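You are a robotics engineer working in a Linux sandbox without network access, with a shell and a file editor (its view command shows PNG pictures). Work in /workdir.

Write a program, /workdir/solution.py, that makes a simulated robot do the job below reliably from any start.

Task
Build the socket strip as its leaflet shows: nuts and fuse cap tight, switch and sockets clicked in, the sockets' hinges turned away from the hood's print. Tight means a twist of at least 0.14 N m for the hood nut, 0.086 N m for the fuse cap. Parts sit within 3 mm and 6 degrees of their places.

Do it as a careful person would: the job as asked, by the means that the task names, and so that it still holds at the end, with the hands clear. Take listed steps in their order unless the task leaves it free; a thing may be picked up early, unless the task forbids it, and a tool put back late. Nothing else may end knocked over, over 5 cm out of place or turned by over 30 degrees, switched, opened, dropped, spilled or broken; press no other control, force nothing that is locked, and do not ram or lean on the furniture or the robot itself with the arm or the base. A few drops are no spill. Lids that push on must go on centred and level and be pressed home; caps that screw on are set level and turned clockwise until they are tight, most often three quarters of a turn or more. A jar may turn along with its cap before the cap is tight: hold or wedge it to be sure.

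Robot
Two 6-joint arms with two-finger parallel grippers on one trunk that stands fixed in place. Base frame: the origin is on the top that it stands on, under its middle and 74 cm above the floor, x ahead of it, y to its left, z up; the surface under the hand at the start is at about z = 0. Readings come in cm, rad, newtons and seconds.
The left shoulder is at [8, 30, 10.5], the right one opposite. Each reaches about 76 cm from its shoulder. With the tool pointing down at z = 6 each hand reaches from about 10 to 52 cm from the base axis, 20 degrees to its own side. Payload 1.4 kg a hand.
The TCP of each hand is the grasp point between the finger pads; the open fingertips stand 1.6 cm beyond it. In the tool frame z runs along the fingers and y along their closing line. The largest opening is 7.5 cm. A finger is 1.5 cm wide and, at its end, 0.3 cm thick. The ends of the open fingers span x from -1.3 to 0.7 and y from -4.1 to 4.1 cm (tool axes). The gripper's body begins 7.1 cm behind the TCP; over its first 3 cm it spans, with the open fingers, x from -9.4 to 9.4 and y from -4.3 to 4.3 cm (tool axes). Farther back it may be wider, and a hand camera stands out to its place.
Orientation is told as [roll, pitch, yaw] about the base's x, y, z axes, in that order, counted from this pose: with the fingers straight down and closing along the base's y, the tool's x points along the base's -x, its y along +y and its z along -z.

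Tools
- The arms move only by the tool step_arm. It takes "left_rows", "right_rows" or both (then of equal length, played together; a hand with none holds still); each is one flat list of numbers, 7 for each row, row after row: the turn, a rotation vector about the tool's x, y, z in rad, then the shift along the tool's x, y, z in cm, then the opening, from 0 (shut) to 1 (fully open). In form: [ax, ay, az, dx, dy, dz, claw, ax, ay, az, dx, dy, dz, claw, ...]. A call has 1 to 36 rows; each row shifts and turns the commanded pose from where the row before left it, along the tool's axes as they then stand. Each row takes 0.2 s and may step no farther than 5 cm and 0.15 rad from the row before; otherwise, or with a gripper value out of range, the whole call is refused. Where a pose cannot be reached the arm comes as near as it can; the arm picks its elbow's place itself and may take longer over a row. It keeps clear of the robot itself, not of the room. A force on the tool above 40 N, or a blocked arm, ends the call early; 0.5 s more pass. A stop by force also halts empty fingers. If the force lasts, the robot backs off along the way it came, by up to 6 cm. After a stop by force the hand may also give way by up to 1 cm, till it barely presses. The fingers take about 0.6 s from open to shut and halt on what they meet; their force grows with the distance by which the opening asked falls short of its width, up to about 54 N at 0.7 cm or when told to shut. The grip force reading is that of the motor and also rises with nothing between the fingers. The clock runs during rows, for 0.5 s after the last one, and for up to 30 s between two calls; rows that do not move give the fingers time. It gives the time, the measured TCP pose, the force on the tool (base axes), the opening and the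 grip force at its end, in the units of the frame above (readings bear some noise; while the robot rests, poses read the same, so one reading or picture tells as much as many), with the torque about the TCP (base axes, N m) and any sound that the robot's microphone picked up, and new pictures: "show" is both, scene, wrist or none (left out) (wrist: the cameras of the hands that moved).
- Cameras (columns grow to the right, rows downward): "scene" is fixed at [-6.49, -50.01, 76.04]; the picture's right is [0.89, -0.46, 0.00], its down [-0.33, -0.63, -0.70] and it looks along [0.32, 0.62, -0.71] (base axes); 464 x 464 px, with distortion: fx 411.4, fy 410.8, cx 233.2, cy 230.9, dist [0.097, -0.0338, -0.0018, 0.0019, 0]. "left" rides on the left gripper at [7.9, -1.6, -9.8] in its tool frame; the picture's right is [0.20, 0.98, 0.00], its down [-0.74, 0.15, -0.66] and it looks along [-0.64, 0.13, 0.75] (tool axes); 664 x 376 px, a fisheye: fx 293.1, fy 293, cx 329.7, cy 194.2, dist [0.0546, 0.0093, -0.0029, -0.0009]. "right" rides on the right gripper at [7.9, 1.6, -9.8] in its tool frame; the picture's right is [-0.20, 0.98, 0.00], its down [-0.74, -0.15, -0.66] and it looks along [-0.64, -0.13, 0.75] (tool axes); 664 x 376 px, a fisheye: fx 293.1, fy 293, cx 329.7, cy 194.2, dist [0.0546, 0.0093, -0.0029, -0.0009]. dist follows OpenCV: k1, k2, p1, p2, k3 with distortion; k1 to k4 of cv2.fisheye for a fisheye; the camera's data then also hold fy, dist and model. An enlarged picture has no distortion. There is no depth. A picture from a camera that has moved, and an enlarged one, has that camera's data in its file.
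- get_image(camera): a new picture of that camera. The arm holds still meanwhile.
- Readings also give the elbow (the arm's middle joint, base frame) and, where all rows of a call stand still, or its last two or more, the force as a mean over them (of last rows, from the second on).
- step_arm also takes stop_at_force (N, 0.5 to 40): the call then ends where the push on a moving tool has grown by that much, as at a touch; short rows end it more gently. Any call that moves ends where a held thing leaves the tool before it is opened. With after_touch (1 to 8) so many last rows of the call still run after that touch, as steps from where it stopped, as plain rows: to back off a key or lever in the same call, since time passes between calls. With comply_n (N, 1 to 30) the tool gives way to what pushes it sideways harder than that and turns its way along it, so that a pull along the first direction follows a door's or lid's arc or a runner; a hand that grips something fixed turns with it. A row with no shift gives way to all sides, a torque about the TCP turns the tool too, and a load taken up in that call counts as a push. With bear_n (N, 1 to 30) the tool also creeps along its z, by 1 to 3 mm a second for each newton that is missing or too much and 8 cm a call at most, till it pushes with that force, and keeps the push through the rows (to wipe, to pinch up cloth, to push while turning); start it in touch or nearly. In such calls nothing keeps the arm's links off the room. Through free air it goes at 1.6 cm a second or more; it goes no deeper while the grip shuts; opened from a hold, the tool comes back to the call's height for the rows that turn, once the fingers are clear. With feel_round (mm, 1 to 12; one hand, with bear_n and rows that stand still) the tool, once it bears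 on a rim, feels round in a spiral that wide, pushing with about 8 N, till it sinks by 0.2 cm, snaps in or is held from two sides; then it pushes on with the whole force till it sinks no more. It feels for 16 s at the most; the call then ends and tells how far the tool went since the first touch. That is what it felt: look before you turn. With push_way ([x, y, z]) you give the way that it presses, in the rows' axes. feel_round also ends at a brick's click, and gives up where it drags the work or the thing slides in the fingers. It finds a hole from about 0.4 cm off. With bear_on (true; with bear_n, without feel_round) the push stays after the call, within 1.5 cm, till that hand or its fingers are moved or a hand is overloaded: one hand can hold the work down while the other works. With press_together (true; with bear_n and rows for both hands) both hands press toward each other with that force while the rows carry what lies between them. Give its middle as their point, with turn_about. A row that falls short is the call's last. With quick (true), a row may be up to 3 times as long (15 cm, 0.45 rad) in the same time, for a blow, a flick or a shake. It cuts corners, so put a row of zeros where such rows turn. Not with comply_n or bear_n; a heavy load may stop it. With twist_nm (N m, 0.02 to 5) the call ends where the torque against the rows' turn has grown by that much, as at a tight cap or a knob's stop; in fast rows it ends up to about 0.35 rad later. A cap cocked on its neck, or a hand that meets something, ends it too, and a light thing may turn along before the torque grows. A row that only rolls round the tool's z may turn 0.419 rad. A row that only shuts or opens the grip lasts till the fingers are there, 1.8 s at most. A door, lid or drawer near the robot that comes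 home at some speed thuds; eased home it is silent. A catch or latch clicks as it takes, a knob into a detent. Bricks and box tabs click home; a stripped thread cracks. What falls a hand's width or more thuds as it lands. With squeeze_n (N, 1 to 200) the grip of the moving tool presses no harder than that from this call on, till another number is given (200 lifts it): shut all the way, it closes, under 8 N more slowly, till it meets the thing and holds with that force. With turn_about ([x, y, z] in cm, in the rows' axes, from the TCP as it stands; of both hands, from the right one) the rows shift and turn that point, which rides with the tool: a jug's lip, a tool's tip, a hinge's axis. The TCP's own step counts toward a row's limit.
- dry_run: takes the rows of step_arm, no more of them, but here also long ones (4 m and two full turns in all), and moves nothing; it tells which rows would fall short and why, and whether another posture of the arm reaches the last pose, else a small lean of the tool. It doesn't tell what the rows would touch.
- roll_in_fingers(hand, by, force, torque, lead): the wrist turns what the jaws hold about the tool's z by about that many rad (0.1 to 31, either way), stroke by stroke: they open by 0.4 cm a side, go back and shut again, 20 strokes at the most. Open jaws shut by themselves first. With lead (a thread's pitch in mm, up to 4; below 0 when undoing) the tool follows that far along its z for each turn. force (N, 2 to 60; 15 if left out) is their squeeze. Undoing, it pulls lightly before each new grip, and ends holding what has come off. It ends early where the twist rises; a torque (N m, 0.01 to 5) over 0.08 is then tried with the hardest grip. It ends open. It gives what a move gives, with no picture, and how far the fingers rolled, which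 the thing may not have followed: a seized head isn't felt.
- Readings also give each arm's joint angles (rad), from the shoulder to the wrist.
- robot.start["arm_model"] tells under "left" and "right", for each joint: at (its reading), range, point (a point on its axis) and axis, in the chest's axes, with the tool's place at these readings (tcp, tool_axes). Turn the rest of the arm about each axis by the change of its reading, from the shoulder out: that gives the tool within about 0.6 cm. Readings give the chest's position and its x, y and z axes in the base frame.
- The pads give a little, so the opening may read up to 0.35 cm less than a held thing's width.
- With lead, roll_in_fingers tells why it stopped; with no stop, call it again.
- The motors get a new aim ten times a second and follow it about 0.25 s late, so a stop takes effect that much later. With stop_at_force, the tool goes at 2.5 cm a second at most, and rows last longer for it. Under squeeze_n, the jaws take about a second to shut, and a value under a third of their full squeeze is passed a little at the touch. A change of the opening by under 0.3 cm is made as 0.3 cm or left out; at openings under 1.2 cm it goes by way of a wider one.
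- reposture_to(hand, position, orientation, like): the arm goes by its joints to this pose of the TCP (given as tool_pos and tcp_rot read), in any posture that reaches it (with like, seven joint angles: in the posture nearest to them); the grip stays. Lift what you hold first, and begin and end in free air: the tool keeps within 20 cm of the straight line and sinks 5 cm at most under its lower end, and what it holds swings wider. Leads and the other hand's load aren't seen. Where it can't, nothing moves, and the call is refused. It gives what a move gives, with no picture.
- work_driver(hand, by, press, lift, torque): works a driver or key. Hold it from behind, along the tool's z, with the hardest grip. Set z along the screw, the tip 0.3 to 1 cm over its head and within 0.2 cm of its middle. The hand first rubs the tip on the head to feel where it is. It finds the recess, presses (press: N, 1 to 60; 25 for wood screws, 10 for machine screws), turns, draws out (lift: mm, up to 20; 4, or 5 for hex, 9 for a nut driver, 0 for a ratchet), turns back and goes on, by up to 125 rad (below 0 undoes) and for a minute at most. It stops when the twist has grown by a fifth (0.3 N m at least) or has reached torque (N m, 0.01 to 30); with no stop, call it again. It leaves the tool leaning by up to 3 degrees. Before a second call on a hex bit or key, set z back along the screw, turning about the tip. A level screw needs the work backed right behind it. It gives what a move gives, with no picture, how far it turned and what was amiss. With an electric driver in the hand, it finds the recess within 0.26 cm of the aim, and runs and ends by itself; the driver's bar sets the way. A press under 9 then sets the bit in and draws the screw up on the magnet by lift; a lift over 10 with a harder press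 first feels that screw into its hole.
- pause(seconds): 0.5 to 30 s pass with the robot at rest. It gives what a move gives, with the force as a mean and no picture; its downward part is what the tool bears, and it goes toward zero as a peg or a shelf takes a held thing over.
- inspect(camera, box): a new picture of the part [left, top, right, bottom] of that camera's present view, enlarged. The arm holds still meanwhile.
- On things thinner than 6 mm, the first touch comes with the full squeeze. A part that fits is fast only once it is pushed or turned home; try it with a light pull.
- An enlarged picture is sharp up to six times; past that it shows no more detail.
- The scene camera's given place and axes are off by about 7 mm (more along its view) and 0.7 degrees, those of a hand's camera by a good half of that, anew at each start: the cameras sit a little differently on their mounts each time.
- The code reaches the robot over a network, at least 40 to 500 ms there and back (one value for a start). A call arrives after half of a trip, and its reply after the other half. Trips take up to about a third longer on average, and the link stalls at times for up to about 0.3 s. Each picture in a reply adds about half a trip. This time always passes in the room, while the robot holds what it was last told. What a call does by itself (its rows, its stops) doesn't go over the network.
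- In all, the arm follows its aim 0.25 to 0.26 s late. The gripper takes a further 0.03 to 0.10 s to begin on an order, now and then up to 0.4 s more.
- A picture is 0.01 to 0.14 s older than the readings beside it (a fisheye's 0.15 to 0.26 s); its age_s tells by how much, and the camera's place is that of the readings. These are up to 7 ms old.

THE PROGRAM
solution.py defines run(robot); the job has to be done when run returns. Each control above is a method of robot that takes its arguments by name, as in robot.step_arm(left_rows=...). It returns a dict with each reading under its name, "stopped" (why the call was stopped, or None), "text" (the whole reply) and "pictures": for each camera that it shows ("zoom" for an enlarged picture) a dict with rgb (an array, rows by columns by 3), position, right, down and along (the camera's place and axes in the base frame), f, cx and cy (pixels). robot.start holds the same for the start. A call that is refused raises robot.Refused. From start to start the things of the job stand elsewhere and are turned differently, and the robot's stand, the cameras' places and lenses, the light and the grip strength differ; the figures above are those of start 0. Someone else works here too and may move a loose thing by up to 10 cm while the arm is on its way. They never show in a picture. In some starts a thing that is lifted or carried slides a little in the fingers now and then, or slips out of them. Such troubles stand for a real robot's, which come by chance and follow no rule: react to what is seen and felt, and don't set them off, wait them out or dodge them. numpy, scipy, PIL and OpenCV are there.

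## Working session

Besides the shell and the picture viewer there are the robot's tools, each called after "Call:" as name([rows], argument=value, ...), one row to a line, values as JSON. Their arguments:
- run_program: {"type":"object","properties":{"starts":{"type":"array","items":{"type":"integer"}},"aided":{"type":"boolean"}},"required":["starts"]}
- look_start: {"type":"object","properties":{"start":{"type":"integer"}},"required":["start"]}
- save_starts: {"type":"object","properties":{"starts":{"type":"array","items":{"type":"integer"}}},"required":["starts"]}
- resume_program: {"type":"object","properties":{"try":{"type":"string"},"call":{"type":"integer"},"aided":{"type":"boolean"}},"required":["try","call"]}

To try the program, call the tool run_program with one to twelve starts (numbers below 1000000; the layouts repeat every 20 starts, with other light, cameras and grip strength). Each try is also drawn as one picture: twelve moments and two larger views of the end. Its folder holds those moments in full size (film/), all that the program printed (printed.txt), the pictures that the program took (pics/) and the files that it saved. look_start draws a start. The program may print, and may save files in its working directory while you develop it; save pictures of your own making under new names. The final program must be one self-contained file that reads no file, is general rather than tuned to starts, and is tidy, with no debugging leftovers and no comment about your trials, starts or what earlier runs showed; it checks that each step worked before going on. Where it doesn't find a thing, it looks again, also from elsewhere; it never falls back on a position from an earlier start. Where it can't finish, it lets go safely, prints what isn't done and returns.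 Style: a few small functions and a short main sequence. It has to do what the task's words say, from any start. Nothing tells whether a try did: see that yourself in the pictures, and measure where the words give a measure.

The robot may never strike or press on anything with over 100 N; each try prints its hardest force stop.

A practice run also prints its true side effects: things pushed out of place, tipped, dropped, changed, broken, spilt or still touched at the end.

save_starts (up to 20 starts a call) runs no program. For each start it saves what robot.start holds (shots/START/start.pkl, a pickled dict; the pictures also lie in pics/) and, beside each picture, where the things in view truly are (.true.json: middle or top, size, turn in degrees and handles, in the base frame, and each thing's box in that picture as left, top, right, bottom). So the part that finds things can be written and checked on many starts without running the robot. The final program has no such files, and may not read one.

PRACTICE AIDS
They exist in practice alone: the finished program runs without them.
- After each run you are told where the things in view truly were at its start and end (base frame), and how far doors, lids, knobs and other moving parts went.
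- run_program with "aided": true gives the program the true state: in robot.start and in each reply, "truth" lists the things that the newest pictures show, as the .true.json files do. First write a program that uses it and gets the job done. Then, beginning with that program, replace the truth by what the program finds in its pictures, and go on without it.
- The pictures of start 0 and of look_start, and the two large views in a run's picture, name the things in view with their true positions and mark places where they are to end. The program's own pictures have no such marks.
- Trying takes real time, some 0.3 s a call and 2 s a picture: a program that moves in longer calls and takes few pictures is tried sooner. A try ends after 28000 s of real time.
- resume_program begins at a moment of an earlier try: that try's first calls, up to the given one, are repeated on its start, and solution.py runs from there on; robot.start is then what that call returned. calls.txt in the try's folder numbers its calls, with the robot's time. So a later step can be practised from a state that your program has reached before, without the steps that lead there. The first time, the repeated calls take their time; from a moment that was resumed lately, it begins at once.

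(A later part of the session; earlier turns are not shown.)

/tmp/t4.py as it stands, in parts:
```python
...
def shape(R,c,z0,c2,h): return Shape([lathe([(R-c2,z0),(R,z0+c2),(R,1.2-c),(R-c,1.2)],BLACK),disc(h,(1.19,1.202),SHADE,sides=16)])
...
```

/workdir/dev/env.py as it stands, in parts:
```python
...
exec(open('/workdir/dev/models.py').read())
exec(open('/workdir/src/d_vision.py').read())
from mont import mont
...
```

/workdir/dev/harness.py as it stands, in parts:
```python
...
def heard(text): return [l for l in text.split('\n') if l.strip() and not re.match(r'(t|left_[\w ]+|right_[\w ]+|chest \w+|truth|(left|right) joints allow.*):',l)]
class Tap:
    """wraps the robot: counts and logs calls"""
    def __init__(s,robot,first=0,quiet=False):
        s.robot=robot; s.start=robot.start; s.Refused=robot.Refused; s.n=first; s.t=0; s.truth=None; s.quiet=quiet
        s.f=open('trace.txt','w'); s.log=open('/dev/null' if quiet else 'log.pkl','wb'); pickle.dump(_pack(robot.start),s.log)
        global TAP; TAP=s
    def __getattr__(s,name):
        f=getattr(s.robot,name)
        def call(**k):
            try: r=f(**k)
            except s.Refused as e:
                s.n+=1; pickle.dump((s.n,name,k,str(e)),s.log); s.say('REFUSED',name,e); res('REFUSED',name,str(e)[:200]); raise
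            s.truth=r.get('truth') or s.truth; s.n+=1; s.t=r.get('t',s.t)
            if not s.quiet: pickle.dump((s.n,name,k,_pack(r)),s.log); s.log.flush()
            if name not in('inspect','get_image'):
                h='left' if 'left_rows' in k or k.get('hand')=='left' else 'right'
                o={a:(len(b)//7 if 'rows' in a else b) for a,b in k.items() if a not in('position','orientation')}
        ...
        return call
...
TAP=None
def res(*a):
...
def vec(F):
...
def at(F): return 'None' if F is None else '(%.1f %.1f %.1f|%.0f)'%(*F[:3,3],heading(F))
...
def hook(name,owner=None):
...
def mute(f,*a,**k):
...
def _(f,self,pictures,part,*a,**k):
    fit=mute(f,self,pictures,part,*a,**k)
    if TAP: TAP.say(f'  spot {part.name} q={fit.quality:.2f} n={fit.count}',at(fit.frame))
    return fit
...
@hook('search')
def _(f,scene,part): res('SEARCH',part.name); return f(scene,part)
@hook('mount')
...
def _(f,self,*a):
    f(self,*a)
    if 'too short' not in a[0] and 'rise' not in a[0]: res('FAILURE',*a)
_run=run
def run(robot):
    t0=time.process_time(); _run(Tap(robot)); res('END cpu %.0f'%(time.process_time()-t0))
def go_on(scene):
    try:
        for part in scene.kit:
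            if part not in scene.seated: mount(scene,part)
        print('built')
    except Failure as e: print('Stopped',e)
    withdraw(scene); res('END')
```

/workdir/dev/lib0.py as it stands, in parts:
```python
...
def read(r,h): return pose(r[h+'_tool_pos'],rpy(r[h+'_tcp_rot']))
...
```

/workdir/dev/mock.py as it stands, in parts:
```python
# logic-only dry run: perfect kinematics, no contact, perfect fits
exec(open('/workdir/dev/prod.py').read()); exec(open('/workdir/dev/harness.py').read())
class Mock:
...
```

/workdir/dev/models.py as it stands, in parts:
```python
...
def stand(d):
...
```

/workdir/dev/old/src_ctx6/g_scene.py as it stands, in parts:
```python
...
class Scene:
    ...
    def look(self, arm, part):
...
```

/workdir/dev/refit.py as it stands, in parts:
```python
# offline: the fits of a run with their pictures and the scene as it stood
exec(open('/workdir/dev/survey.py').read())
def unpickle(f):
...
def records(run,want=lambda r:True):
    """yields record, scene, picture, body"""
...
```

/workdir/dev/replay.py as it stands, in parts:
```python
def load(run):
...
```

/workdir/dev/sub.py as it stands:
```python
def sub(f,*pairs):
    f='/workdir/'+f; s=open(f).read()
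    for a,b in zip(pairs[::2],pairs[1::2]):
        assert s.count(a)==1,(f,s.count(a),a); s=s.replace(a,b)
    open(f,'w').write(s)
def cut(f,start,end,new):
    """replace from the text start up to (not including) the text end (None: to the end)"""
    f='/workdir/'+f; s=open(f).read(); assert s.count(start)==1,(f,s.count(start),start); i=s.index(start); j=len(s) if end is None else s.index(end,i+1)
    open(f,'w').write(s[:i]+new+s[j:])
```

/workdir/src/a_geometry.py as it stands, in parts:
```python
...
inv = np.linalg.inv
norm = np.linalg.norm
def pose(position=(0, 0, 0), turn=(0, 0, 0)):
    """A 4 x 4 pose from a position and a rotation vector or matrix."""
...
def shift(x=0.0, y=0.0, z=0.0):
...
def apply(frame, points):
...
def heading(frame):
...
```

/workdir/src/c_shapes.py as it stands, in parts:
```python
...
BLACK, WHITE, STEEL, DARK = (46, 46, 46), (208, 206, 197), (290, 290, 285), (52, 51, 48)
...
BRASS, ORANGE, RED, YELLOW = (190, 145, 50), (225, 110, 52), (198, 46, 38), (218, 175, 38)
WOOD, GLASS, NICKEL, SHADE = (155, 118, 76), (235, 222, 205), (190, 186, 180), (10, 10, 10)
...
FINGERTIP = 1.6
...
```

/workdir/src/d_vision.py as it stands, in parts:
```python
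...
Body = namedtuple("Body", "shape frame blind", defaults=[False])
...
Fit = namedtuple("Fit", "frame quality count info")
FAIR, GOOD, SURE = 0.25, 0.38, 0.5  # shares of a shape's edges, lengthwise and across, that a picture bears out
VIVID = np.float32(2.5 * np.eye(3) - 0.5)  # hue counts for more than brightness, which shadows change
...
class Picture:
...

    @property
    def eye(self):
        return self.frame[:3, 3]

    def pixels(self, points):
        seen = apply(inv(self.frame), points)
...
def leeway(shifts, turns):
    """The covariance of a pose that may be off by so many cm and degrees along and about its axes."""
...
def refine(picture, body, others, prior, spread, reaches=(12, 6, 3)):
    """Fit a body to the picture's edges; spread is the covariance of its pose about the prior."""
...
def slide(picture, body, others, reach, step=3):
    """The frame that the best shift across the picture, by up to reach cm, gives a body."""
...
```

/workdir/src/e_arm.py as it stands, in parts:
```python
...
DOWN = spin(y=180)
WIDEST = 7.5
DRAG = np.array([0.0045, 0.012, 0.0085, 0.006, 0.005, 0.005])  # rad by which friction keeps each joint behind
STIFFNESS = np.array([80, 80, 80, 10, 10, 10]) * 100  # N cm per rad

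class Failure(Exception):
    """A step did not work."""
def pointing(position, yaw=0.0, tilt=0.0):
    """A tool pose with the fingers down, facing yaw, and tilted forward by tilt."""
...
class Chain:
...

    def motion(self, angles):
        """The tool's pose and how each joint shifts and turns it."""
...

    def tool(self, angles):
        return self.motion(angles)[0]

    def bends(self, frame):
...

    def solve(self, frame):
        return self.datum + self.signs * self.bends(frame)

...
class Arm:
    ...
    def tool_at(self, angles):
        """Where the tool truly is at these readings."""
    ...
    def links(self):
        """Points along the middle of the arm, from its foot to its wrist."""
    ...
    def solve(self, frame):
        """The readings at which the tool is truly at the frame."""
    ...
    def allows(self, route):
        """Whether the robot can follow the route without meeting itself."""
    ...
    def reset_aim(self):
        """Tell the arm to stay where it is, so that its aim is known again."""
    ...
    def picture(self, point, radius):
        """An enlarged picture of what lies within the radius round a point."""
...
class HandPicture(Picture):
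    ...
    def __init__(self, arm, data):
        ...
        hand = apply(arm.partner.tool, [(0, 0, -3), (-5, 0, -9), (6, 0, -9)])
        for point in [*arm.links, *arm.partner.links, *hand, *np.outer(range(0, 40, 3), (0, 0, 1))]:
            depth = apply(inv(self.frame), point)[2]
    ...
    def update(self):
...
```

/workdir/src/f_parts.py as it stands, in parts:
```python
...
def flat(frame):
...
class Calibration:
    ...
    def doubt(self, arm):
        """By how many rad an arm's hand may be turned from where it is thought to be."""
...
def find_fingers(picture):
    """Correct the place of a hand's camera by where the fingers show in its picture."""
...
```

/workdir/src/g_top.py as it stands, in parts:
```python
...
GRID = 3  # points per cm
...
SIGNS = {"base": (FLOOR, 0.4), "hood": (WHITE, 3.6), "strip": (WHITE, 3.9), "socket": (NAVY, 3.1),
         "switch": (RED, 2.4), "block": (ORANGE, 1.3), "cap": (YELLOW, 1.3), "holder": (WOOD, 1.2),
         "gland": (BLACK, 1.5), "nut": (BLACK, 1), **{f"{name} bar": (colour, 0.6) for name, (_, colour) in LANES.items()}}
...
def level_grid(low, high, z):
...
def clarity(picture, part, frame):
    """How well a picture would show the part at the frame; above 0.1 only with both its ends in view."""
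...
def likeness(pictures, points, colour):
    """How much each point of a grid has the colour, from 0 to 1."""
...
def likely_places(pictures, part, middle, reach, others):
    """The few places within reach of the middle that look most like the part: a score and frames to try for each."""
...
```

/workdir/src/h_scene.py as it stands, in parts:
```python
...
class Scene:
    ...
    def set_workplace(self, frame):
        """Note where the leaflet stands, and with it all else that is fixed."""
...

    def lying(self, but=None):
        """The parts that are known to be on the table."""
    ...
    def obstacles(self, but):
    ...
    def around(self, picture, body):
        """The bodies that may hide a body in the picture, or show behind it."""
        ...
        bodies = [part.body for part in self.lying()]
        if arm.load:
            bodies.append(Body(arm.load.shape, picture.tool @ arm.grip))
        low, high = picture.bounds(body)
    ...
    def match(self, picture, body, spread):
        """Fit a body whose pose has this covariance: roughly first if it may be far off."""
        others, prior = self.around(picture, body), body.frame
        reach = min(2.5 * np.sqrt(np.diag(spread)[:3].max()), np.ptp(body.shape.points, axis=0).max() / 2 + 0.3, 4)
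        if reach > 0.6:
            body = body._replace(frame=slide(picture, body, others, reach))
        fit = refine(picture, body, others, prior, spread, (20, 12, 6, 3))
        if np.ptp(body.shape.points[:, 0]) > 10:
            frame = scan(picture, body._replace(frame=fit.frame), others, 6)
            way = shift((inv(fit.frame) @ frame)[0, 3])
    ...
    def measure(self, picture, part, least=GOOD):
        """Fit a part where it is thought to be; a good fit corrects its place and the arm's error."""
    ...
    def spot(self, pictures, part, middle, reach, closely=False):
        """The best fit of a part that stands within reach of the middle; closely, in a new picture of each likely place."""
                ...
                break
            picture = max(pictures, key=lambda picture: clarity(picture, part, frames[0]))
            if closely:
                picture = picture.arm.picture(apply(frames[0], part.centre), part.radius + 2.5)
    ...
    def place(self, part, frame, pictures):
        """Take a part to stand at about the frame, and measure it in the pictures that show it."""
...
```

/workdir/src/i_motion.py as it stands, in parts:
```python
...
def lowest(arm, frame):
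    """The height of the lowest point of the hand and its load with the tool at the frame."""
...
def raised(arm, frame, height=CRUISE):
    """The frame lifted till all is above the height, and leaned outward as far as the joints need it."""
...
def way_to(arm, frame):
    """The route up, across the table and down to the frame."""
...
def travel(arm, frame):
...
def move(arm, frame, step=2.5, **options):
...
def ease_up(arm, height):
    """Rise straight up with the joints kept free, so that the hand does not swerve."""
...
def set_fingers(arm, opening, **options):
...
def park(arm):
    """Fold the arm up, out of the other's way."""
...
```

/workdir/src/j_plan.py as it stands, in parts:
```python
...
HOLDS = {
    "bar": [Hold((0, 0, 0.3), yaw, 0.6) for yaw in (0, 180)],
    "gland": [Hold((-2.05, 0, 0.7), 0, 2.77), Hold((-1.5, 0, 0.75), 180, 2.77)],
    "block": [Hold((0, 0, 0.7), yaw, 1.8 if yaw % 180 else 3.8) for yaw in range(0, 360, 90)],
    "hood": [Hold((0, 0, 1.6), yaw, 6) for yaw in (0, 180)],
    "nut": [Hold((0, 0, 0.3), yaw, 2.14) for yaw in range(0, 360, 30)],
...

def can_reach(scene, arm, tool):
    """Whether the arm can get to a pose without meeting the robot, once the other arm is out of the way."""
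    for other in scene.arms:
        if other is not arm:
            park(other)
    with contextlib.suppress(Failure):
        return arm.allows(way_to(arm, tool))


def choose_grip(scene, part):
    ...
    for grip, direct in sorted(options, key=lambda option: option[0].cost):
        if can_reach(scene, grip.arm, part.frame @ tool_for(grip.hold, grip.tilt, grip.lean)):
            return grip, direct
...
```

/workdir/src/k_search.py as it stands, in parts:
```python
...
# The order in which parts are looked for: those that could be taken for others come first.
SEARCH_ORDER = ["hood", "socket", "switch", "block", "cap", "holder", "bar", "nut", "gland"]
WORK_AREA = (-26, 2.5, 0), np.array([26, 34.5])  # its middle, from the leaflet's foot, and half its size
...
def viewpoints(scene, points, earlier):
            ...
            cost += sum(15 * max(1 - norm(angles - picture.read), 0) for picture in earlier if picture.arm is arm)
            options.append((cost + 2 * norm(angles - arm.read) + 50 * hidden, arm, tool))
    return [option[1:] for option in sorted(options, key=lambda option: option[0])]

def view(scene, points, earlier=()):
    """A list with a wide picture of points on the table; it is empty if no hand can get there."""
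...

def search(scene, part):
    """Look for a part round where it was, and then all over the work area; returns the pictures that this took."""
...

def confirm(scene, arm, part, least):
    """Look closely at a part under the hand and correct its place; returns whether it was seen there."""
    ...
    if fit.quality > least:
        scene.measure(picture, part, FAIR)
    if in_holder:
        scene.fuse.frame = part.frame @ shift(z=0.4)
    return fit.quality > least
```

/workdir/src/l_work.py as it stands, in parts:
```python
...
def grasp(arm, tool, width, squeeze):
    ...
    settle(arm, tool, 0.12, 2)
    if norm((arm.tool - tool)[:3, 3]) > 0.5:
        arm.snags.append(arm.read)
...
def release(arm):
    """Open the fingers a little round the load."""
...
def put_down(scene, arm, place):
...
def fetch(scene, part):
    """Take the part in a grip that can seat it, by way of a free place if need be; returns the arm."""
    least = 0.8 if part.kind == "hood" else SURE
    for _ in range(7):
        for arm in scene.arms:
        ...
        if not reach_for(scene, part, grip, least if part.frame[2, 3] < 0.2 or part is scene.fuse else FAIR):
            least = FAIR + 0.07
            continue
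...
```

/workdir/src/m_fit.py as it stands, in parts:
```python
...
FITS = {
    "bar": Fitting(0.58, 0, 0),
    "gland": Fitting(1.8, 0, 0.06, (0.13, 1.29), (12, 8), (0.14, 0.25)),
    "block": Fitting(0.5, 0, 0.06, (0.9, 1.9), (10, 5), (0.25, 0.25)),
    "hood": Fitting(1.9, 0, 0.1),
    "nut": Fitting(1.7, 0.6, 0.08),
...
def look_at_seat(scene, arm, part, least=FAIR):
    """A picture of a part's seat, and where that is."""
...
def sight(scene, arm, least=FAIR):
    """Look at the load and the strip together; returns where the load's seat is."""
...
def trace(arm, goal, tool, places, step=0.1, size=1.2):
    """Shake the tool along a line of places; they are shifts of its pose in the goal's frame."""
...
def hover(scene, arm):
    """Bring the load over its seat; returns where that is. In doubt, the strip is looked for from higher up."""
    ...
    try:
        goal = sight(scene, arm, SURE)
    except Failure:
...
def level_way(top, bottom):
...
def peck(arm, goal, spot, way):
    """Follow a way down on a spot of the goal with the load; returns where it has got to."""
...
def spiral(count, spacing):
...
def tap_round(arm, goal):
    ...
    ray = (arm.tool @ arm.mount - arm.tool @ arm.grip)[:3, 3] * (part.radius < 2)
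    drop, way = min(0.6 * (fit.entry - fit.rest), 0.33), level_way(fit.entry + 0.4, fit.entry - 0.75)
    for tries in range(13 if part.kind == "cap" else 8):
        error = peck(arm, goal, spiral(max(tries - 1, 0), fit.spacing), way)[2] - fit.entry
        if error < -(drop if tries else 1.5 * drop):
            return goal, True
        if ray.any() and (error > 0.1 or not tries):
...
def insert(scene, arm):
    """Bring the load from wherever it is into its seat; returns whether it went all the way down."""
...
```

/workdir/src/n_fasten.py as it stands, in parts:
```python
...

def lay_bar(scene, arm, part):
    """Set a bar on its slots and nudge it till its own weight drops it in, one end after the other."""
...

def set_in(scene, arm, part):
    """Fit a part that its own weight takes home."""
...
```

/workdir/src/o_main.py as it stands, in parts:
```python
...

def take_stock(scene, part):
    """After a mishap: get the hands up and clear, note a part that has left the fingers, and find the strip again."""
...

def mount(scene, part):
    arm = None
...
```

View /tmp/a.png

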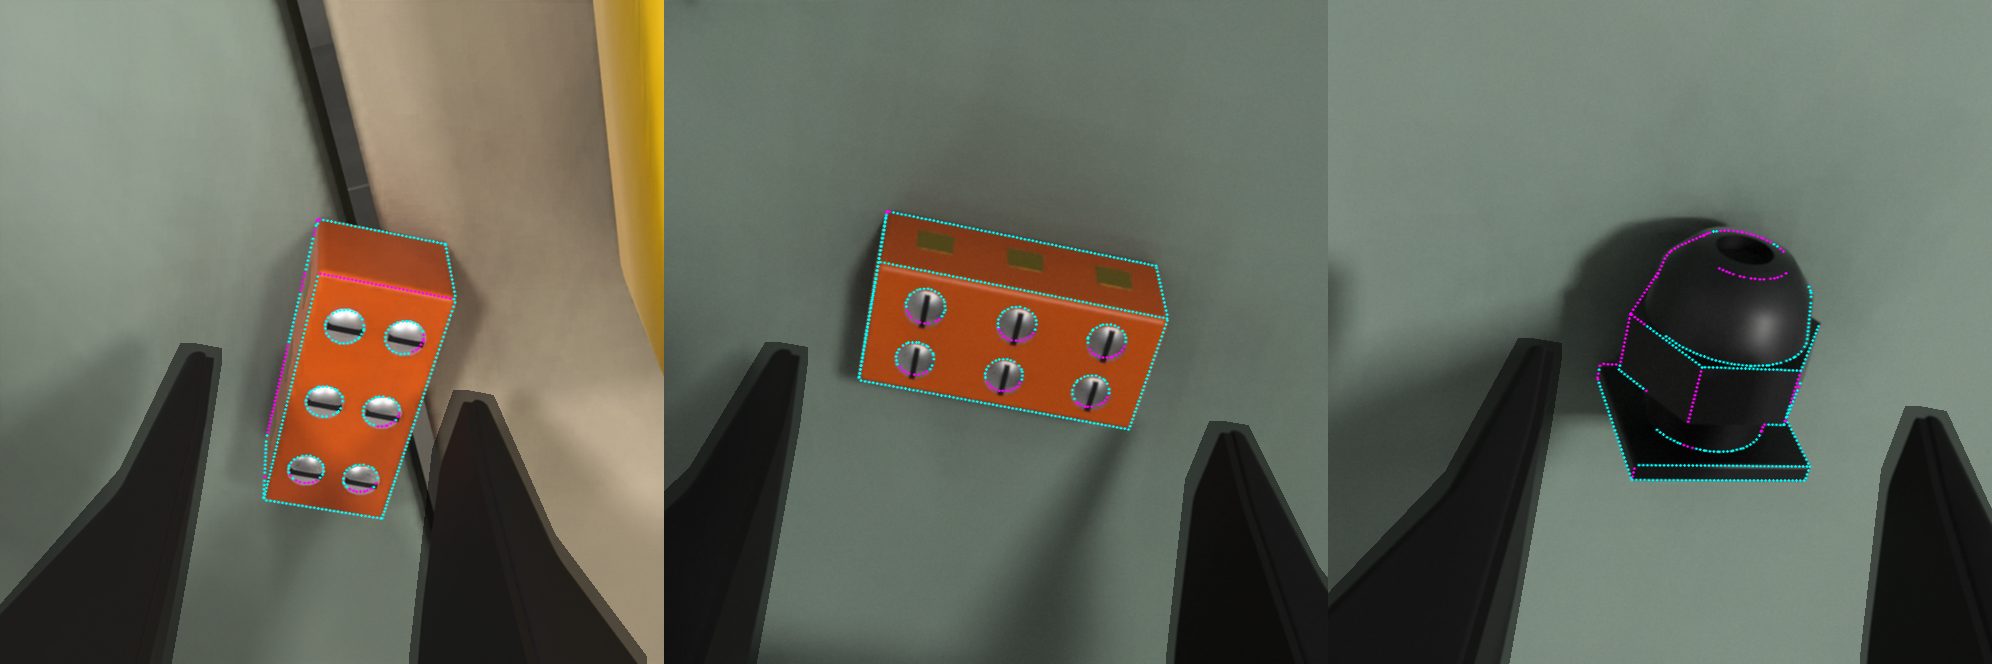

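```bash
cd /workdir; export OMP_NUM_THREADS=1; cat > /tmp/e.py <<'E'
import sys; sys.path.insert(0,'/workdir/dev')
from sub import *
sub('src/h_scene.py',
'''        others, prior = self.around(picture, body), body.frame
        reach = min(2.5 * np.sqrt(np.diag(spread)[:3].max()), np.ptp(body.shape.points, axis=0).max() / 2 + 0.3, 4)
        if reach > 0.6:
            body = body._replace(frame=slide(picture, body, others, reach))
        fit = refine(picture, body, others, prior, spread, (20, 12, 6, 3))
        if np.ptp(body.shape.points[:, 0]) > 10:
''','''        others, prior, size = self.around(picture, body), body.frame, np.ptp(body.shape.points, axis=0).max()
        reach = min(2.5 * np.sqrt(np.diag(spread)[:3].max()), size / 2 + 0.3, 4)
        if reach > 0.6:
            body = body._replace(frame=slide(picture, body, others, reach))
        swing = size * np.sqrt(spread[5, 5]) * picture.f / norm(prior[:3, 3] - picture.eye)
        fit = refine(picture, body, others, prior, spread, (40, 28, 20, 12, 6, 3)[0 if size < 10 and swing > 25 else 2:])
        if size > 10:
''')
E
python3 /tmp/e.py; cat > /tmp/x.py <<'E'
exec(open('/workdir/dev/refit.py').read())
for run in (124,125,129,132):
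    for r,scene,pic,body in records(f'036_start{run}',lambda r:r['name'] in('gland','block') and 'confirm' in r['why'] and 'measure' not in r['why']):
        part=r['part']; mid=part.middle; nut=[p for p in scene.parts if p.kind=='nut'][0]; nf=nut.frame
        t=time.process_time(); a=scene.spot([pic],part,mid,2.5); t=time.process_time()-t; f=part.frame; part.frame=None
        b=scene.spot([pic],nut,mid,2.5); part.frame=f
        print(run,r['n'],r['name'],'old %.2f'%r['q'],'own %.2f n%d'%(a.quality,a.count),at(a.frame),'nut %.2f n%d'%(b.quality,b.count),'f/d %.0f'%(pic.f/norm(pic.eye-mid)),t, np.degrees(scene.calibration.doubt(pic.arm)))
E
python3 /tmp/x.py
```

```text
124 189 gland old 0.71 own 0.66 n398 (48.9 44.6 0.1|20) nut 0.23 n225 f/d 73 0.574368033 3.4437099093009307
124 208 block old 0.79 own 0.63 n282 (52.5 25.7 -0.1|115) nut 0.00 n0 f/d 71 0.6937256650000001 3.443709909300931
124 221 block old 0.74 own 0.72 n372 (36.9 8.2 -0.0|90) nut 0.12 n211 f/d 72 0.5798054779999999 3.443709909300931
125 209 gland old 0.78 own 0.72 n329 (16.9 7.8 0.3|152) nut 0.32 n198 f/d 72 0.756317401 3.4437099093009316
125 228 block old 0.73 own 0.49 n377 (29.4 43.5 -0.3|62) nut 0.00 n0 f/d 72 0.27161997000000015 3.443709909300931
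132 140 gland old 0.59 own 0.00 n0 None nut 0.20 n138 f/d 72 0.6295189419999998 3.443709909300931
132 154 gland old 0.62 own 0.58 n335 (17.2 48.9 0.0|0) nut 0.37 n195 f/d 72 0.5134143760000001 3.443709909300931
132 176 block old 0.76 own 0.73 n373 (29.6 50.8 -0.2|33) nut 0.00 n0 f/d 72 0.29560020800000064 3.443709909300931
```

```bash
cd /workdir; export OMP_NUM_THREADS=1; cat > /tmp/e.py <<'E'
import sys; sys.path.insert(0,'/workdir/dev')
from sub import *
sub('src/d_vision.py','FAIR, GOOD, SURE = 0.25, 0.38, 0.5','FAIR, GOOD, SURE = 0.25, 0.35, 0.45')
cut('src/e_arm.py','    def motion(self, angles):','    def tool(self, angles):','''    def posture(self, angles):
        """The tool's pose, the joints' axes and a point on each."""
        turn, offset, axes, points = np.eye(3), np.zeros(3), np.zeros((6, 3)), np.zeros((6, 3))
        for i, angle in enumerate(angles - self.zero):
            axes[i], points[i] = turn @ self.axes[i], turn @ self.points[i] + offset
            turn = turn @ cv2.Rodrigues(self.axes[i] * angle)[0]
            offset = points[i] - turn @ self.points[i]
        return pose(offset, turn) @ self.home, axes, points

    def motion(self, angles):
        """The tool's pose and how each joint shifts and turns it."""
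        frame, axes, points = self.posture(angles)
        return frame, np.vstack([np.cross(axes, frame[:3, 3] - points).T, axes.T])

    def spine(self, angles):
        """Points along the middle of the arm, from its foot to its wrist."""
        frame, _, points = self.posture(angles)
        joints = [self.foot + [0, 0, 3], *points[1:4], apply(frame, self.wrist)]
        return np.vstack([np.linspace(a, b, 9) for a, b in zip(joints, joints[1:])])

''')
sub('src/e_arm.py','        return self.motion(angles)[0]\n','        return self.posture(angles)[0]\n')
cut('src/e_arm.py','    @property\n    def links(self):','    def solve(self, frame):\n        """The readings','''    @property
    def spine(self):
        return self.chain.spine(self.read)

''')
sub('src/e_arm.py','[*arm.links, *arm.partner.links, *hand, *np.outer(range(0, 40, 3), (0, 0, 1))]','[*arm.spine, *arm.partner.spine, *hand, *POLE]',
'WIDEST = 7.5\n','WIDEST = 7.5\nPOLE = np.outer(range(0, 40, 3), (0, 0, 1))\n')
sub('src/j_plan.py','''def can_reach(scene, arm, tool):
    """Whether the arm can get to a pose without meeting the robot, once the other arm is out of the way."""
    for other in scene.arms:
        if other is not arm:
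            park(other)
    with contextlib.suppress(Failure):
        return arm.allows(way_to(arm, tool))
''','''def load_gap(arm, angles):
    """How far the load stays from the middle of the robot's pole and arms."""
    if not arm.load:
        return np.inf
    robot = np.vstack([arm.chain.spine(angles)[:24], arm.partner.spine, POLE])
    local = apply(inv(arm.tool_at(angles) @ arm.grip), robot)
    return norm(local - np.clip(local, arm.load.low, arm.load.high), axis=1).min()


def can_reach(arm, tool):
    """Whether the arm and its load can get to a pose without meeting the robot, once the other arm is out of the way."""
    park(arm.partner)
    with contextlib.suppress(Failure):
        route = way_to(arm, tool)
        return all(load_gap(arm, angles) >= min(load_gap(arm, arm.read) - 0.5, 8) for angles in route) and arm.allows(route)
''','can_reach(scene, grip.arm,','can_reach(grip.arm,')
sub('src/h_scene.py','''            picture = max(pictures, key=lambda picture: clarity(picture, part, frames[0]))
''','''            if part is self.strip and self.seated:
                frames = [frame for frame in frames if abs(heading(inv(part.frame) @ frame)) <= 90]
            picture = max(pictures, key=lambda picture: clarity(picture, part, frames[0]))
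''')
sub('src/k_search.py','"bar", "nut", "gland"]','"bar", "gland", "nut"]','can_reach(scene, arm, tool)','can_reach(arm, tool)',
'''            options.append((cost + 2 * norm(angles - arm.read) + 50 * hidden, arm, tool))
''','''            cost += 2 * norm(angles - arm.read) + 50 * (hidden or load_gap(arm, angles) < 9)
            options.append((cost, arm, tool))
''')
cut('src/k_search.py','def search(scene, part):','def confirm(','''def search(scene, part, hints=()):
    """Look for a part where it was or seems to be, then all over the work area; returns the pictures that this took."""
    part = scene.holder if part is scene.fuse else part
    near = [] if part.frame is None else [part.ends(part.frame)] * 3
    pictures, least = [], GOOD if part is scene.strip else SURE
    for points in near + [[spot] for spot in [*hints, *scene.spots * 2]]:
        for _ in range(3):
            latest = view(scene, points, pictures)
            pictures += latest
            fit = latest and scene.spot(latest, part, np.mean(points, axis=0), 18, closely=not part.is_long)
            if not fit or fit.quality < least - 0.12:
                break
            if fit.quality > least and clarity(latest[0], part, fit.frame) > 0.1:
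                scene.place(part, fit.frame, pictures[-2:])
                return pictures
            points = part.ends(fit.frame)
    raise Failure(f"the {part.name} is not to be seen")


def find_workplace(scene, pictures):
    """The workplace reaches from the yellow line on the base's right to the wooden foot of the leaflet behind it."""
    x, y = scene.strip.frame[:2, 3]
    ahead, right = level_grid((x + 10, y - 14), (x + 36, y + 14), 0), level_grid((x - 15, y - 44), (x + 15, y - 18), 0)
    wood, yellow = likeness(pictures, ahead, WOOD).mean(0), likeness(pictures, right, YELLOW).mean(1)
    rise = wood[GRID:] - wood[:-GRID]
    if min(rise.max(), yellow.max()) < 0.08:
        raise Failure("the bounds of the workplace are not to be seen")
    scene.set_workplace(shift(ahead[0, rise.argmax(), 0] + 0.5, right[yellow.argmax(), 0, 1] + 31.1))


def find_part(scene, pictures, part):
    """Find a part in pictures of the work area. Black ones, which look like shadows, always get a closer look."""
    middle, reach = apply(scene.workplace, WORK_AREA[0]), WORK_AREA[1]
    fit = scene.spot(pictures, part, middle, reach)
    if fit.quality > SURE and SIGNS[part.name][0] != BLACK:
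        return scene.place(part, fit.frame, pictures)
    frames = [fit.frame] * (fit.quality > FAIR)
    frames += [tries[0] for _, tries in likely_places(pictures, part, middle[:2], reach, scene.obstacles(but=part))[:4]]
    search(scene, part, [apply(frame, part.centre) for frame in frames])


def survey(scene):
    """Find the base, look over the work area round it and note where the parts are."""
    for arm in scene.arms:
        arm.reset_aim()
        park(arm)
        if not any(find_fingers(arm.picture(arm.tool[:3, 3], radius)) for radius in (5.6, 7, 4.8)):
            raise Failure(f"the {arm.hand} camera does not show its fingers")
    scene.spots = [(32, y, 0) for y in (20, 5, 35, -10, 50, -25)]
    pictures = search(scene, scene.strip)
    rows = [[(x, y, 0) for x in (-18, -2, 14)][::way] for y, way in ((28, 1), (10, -1), (-8, 1), (-26, -1))]
    scene.spots = list(scene.strip.frame[:3, 3] + np.vstack(rows))
    for spot in scene.spots[::-1]:
        pictures += view(scene, [spot])
    scene.place(scene.strip, scene.strip.frame, pictures)
    find_workplace(scene, pictures)
    for part in (part for kind in SEARCH_ORDER for part in scene.parts if part.kind == kind):
        find_part(scene, pictures, part)
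    for picture in pictures:
        picture.update()
    find_workplace(scene, pictures)


''')
sub('src/k_search.py','''        scene.measure(picture, part, FAIR)
    if in_holder:''','''        scene.measure(picture, part, FAIR)
        scene.make_room(part)
    if in_holder:''')
sub('src/h_scene.py','''    def lying(self, but=None):''','''    def make_room(self, part):
        """The leaflet's foot cannot be where a part has been seen to stand."""
        x, y, _ = apply(inv(self.workplace) @ part.frame, part.shape.points).T
        self.set_workplace(self.workplace @ shift(np.clip(x[abs(y) < 21].max(initial=-1) + 0.1, 0, 1)))

    def lying(self, but=None):''')
sub('src/l_work.py','''    least = 0.8 if part.kind == "hood" else SURE
''','''    least = SURE
''','least = FAIR + 0.07','least = GOOD',
'''    if norm((arm.tool - tool)[:3, 3]) > 0.5:''','''    if norm((arm.tool - tool)[:3, 3] * [1, 1, 0.7]) > 0.5:''')
sub('src/m_fit.py','goal = sight(scene, arm, SURE)','goal = sight(scene, arm, GOOD)',
'''    drop, way = min(0.6 * (fit.entry - fit.rest), 0.33), level_way(fit.entry + 0.4, fit.entry - 0.75)
    for tries in range(13 if part.kind == "cap" else 8):
        error = peck(arm, goal, spiral(max(tries - 1, 0), fit.spacing), way)[2] - fit.entry
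        if error < -(drop if tries else 1.5 * drop):
''','''    drop = min(0.6 * (fit.entry - fit.rest), 0.33)
    for tries in range(13 if part.kind == "cap" else 8):
        way = level_way(fit.entry + 0.4, fit.entry - (0.75 if tries else 1))
        error = peck(arm, goal, spiral(max(tries - 1, 0), fit.spacing), way)[2] - fit.entry
        if error < -(drop if tries else 1.6 * drop):
''')
cut('src/n_fasten.py','def lay_bar(scene, arm, part):','def set_in(','''def sweep(arm, goal, tool, x):
    """Push a bar from side to side between the open fingers, so that its ends pass over their slots."""
    set_fingers(arm, 1.0)
    trace(arm, goal, tool, [(x, y, 0) for y in (0, 0.6, -0.6, 0.6, 0)], 0.12)


def nudge(arm, goal, tool, push):
    """Draw a bar along by the push with a light grip, and sweep it."""
    x = (inv(goal) @ arm.tool)[0, 3] - tool[0, 3]
    set_fingers(arm, 0, squeeze_n=6)
    trace(arm, goal, tool, [(x, 0, 0), (x + push, 0, 0)], 0.08)
    sweep(arm, goal, tool, x + push - 0.15 * np.sign(push))


def bar_rest(scene, arm, part, goal, tool):
    """Look at a bar from where both its ends show; returns its seat, its pose from there and which ends are up."""
    ease_up(arm, 1.4)
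    arm.opening = 3.5
    move(arm, goal @ shift(z=1.6) @ tool @ shift(1.5))
    picture, goal = look_at_seat(scene, arm, part)
    fits, lift = {}, FITS["bar"].entry
    for low, high in itertools.product((0, 1), repeat=2):
        frame = goal @ shift(z=lift * (low + high) / 2) @ pose(turn=(0, lift * (low - high) / (2 * part.high[0]), 0))
        fits[low, high] = scene.match(picture, Body(part.shape, frame), leeway([0.23, 0.15, 0.05], [2, 0.25, 1]))
    ends = max(fits, key=lambda ends: fits[ends].quality)
    if fits[ends].quality < FAIR:
        part.frame = flat(goal)
        raise Failure(f"the {part.name} is not to be seen at its seat")
    part.frame = fits[ends].frame
    return goal, inv(goal) @ part.frame, ends


def lay_bar(scene, arm, part):
    """Set a bar on its slots and nudge it till its own weight drops it in, one end after the other."""
    goal, near = hover(scene, arm), np.sign(arm.grip[0, 0])
    held = inv(arm.grip)
    tool = pointing((held[0, 3], 0, 0.85 + FINGERTIP), heading(held @ DOWN))
    x, touch = -0.3 * near, held[2, 3] + FITS["bar"].entry - tool[2, 3]
    trace(arm, goal, tool, [(x, 0, touch + 1), (x, 0, touch + 0.4), (x, 0, touch - 0.1)], 0.07, 1.6)
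    arm.load, part.frame = None, goal
    sweep(arm, goal, tool, x)
    push = 0.8 * near
    for _ in range(8):
        nudge(arm, goal, tool, push)
        goal, off, (low, high) = bar_rest(scene, arm, part, goal, tool)
        if not low and not high and norm(off[:2, 3]) < 0.2:
            return ease_up(arm, 1)
        push = 0.55 * (low - high) - off[0, 3] if low != high else -0.4 * np.sign(off[0, 3]) - off[0, 3]
        arm.opening = 1.3
        trace(arm, goal, tool, [(0, off[1, 3], z) for z in (1.6, 1, 0)], 0.15)
    raise Failure(f"the {part.name} does not drop into its slots")


''')
cut('src/o_main.py','def take_stock(','def mount(','''def get_clear(arm):
    """Raise the hand, with nothing in its fingers but its load."""
    if not arm.load and arm.opening < arm.width + 0.1 < WIDEST - 0.5:
        set_fingers(arm, min(arm.width + 0.8, WIDEST))
    if lowest(arm, arm.tool) < 6:
        ease_up(arm, min(6.5 - lowest(arm, arm.tool), 3))
        travel(arm, raised(arm, arm.tool))


def take_stock(scene, part):
    """After a mishap: note a part that has left the fingers, get the hands clear and find the strip again."""
    for arm in scene.arms:
        if arm.load and part.entered:
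            release(arm)
        elif arm.load and arm.width < HOLDS[part.kind][0].width / 3:
            part.frame, arm.load = flat(arm.tool @ arm.grip), None
        get_clear(arm)
    search(scene, scene.strip)


''')
sub('src/o_main.py','''            if arm.load:
                put_down(''','''            if arm.load and arm.load.entered:
                release(arm)
            get_clear(arm)
            if arm.load:
                put_down(''')
sub('dev/harness.py','''def _(f,scene,part): res('SEARCH',part.name); return f(scene,part)''','''def _(f,scene,part,*a): res('SEARCH',part.name); return f(scene,part,*a)
@hook('bar_rest')
def _(f,scene,*a):
    b0=scene.strip.frame; g,o,e=f(scene,*a); res('  bar',e,vec(o),'base',(scene.strip.frame-b0)[:2,3].round(1)); return g,o,e''',
'''        def call(**k):
            try: r=f(**k)''','''        def call(**k):
            if s.t-s.t0>LIMIT or s.failures>FAILS: raise Abort
            try: r=f(**k)''',
'''s.n=first; s.t=0;''','''s.n=first; s.t=s.t0=robot.start.get('t',0); s.failures=0;''',
'''class Tap:''','''LIMIT,FAILS=1900,6
class Abort(BaseException): pass
class Tap:''',
'''not in a[0]: res('FAILURE',*a)''','''not in a[0]:
        res('FAILURE',*a)
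        if TAP: TAP.failures+=1''',
'''    t0=time.process_time(); _run(Tap(robot)); res('END cpu %.0f'%(time.process_time()-t0))''','''    t0=time.process_time()
    try: _run(Tap(robot))
    except Abort: print('ABORTED')
    res('END cpu %.0f'%(time.process_time()-t0))''',
'''    except Failure as e: print('Stopped',e)
''','''    except Failure as e: print('Stopped',e)
    except Abort: return print('ABORTED')
''',
'''    fit=mute(f,self,pictures,part,*a,**k)
''','''    fit=f(self,pictures,part,*a,**k) if k.get('closely') and part.symmetry==0 else mute(f,self,pictures,part,*a,**k)
''')
E
python3 /tmp/e.py; python3 dev/build.py; grep -n "links" src/*.py dev/*.py | head; timeout 500 python3 dev/mock.py 3; tail -5 /tmp/rp/res.txt; grep -c . /tmp/rp/res.txt; grep FAIL /tmp/rp/res.txt | head
```

```text
unused: ['_', 'run'] lines 1925 longest 130
src/e_arm.py:33:        self.links = norm(np.diff([*self.points[1:4], apply(self.home, self.wrist)], axis=0), axis=1)
src/e_arm.py:62:        """The angles between the links that put the tool at the frame; not numbers if it is too far."""
src/e_arm.py:67:        upper, fore, hand = self.links
1144.1999999999996 {'step': 427, 'inspect': 86, 'dry': 28}
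[527 1112s] pick socket (27.0 -2.6 0.0|-120) left cost 1.4 yaw 90 tilt 0 lean 0 to (33.7 9.6 3.1|-86)
[531 1116s]    grip off (+0 +5 -21|+0.0 -0.0 +0.0) w 4.35
[533 1119s]   sight (-8 -12 +187|-0.5 +0.4 -0.0) base [-0.  0.] w 4.35
[534 1122s]     peck -0 -0 +33 F1
[541 1130s]   fast False
138
```

```bash
cd /workdir; export OMP_NUM_THREADS=1; python3 - <<'E'
import sys; sys.path.insert(0,'/workdir/dev')
from sub import *
sub('src/o_main.py','if not arm.load and arm.opening < arm.width + 0.1 < WIDEST - 0.5:','if not arm.load and not arm.opening:')
E
python3 dev/build.py log; mkdir -p dev/old/src037; cp src/*.py dev/old/src037
df -h /workdir | tail -1
```

```text
unused: ['_', 'run'] lines 1925 longest 130
/dev/vda        252G  6.8G   75G   9% /
```

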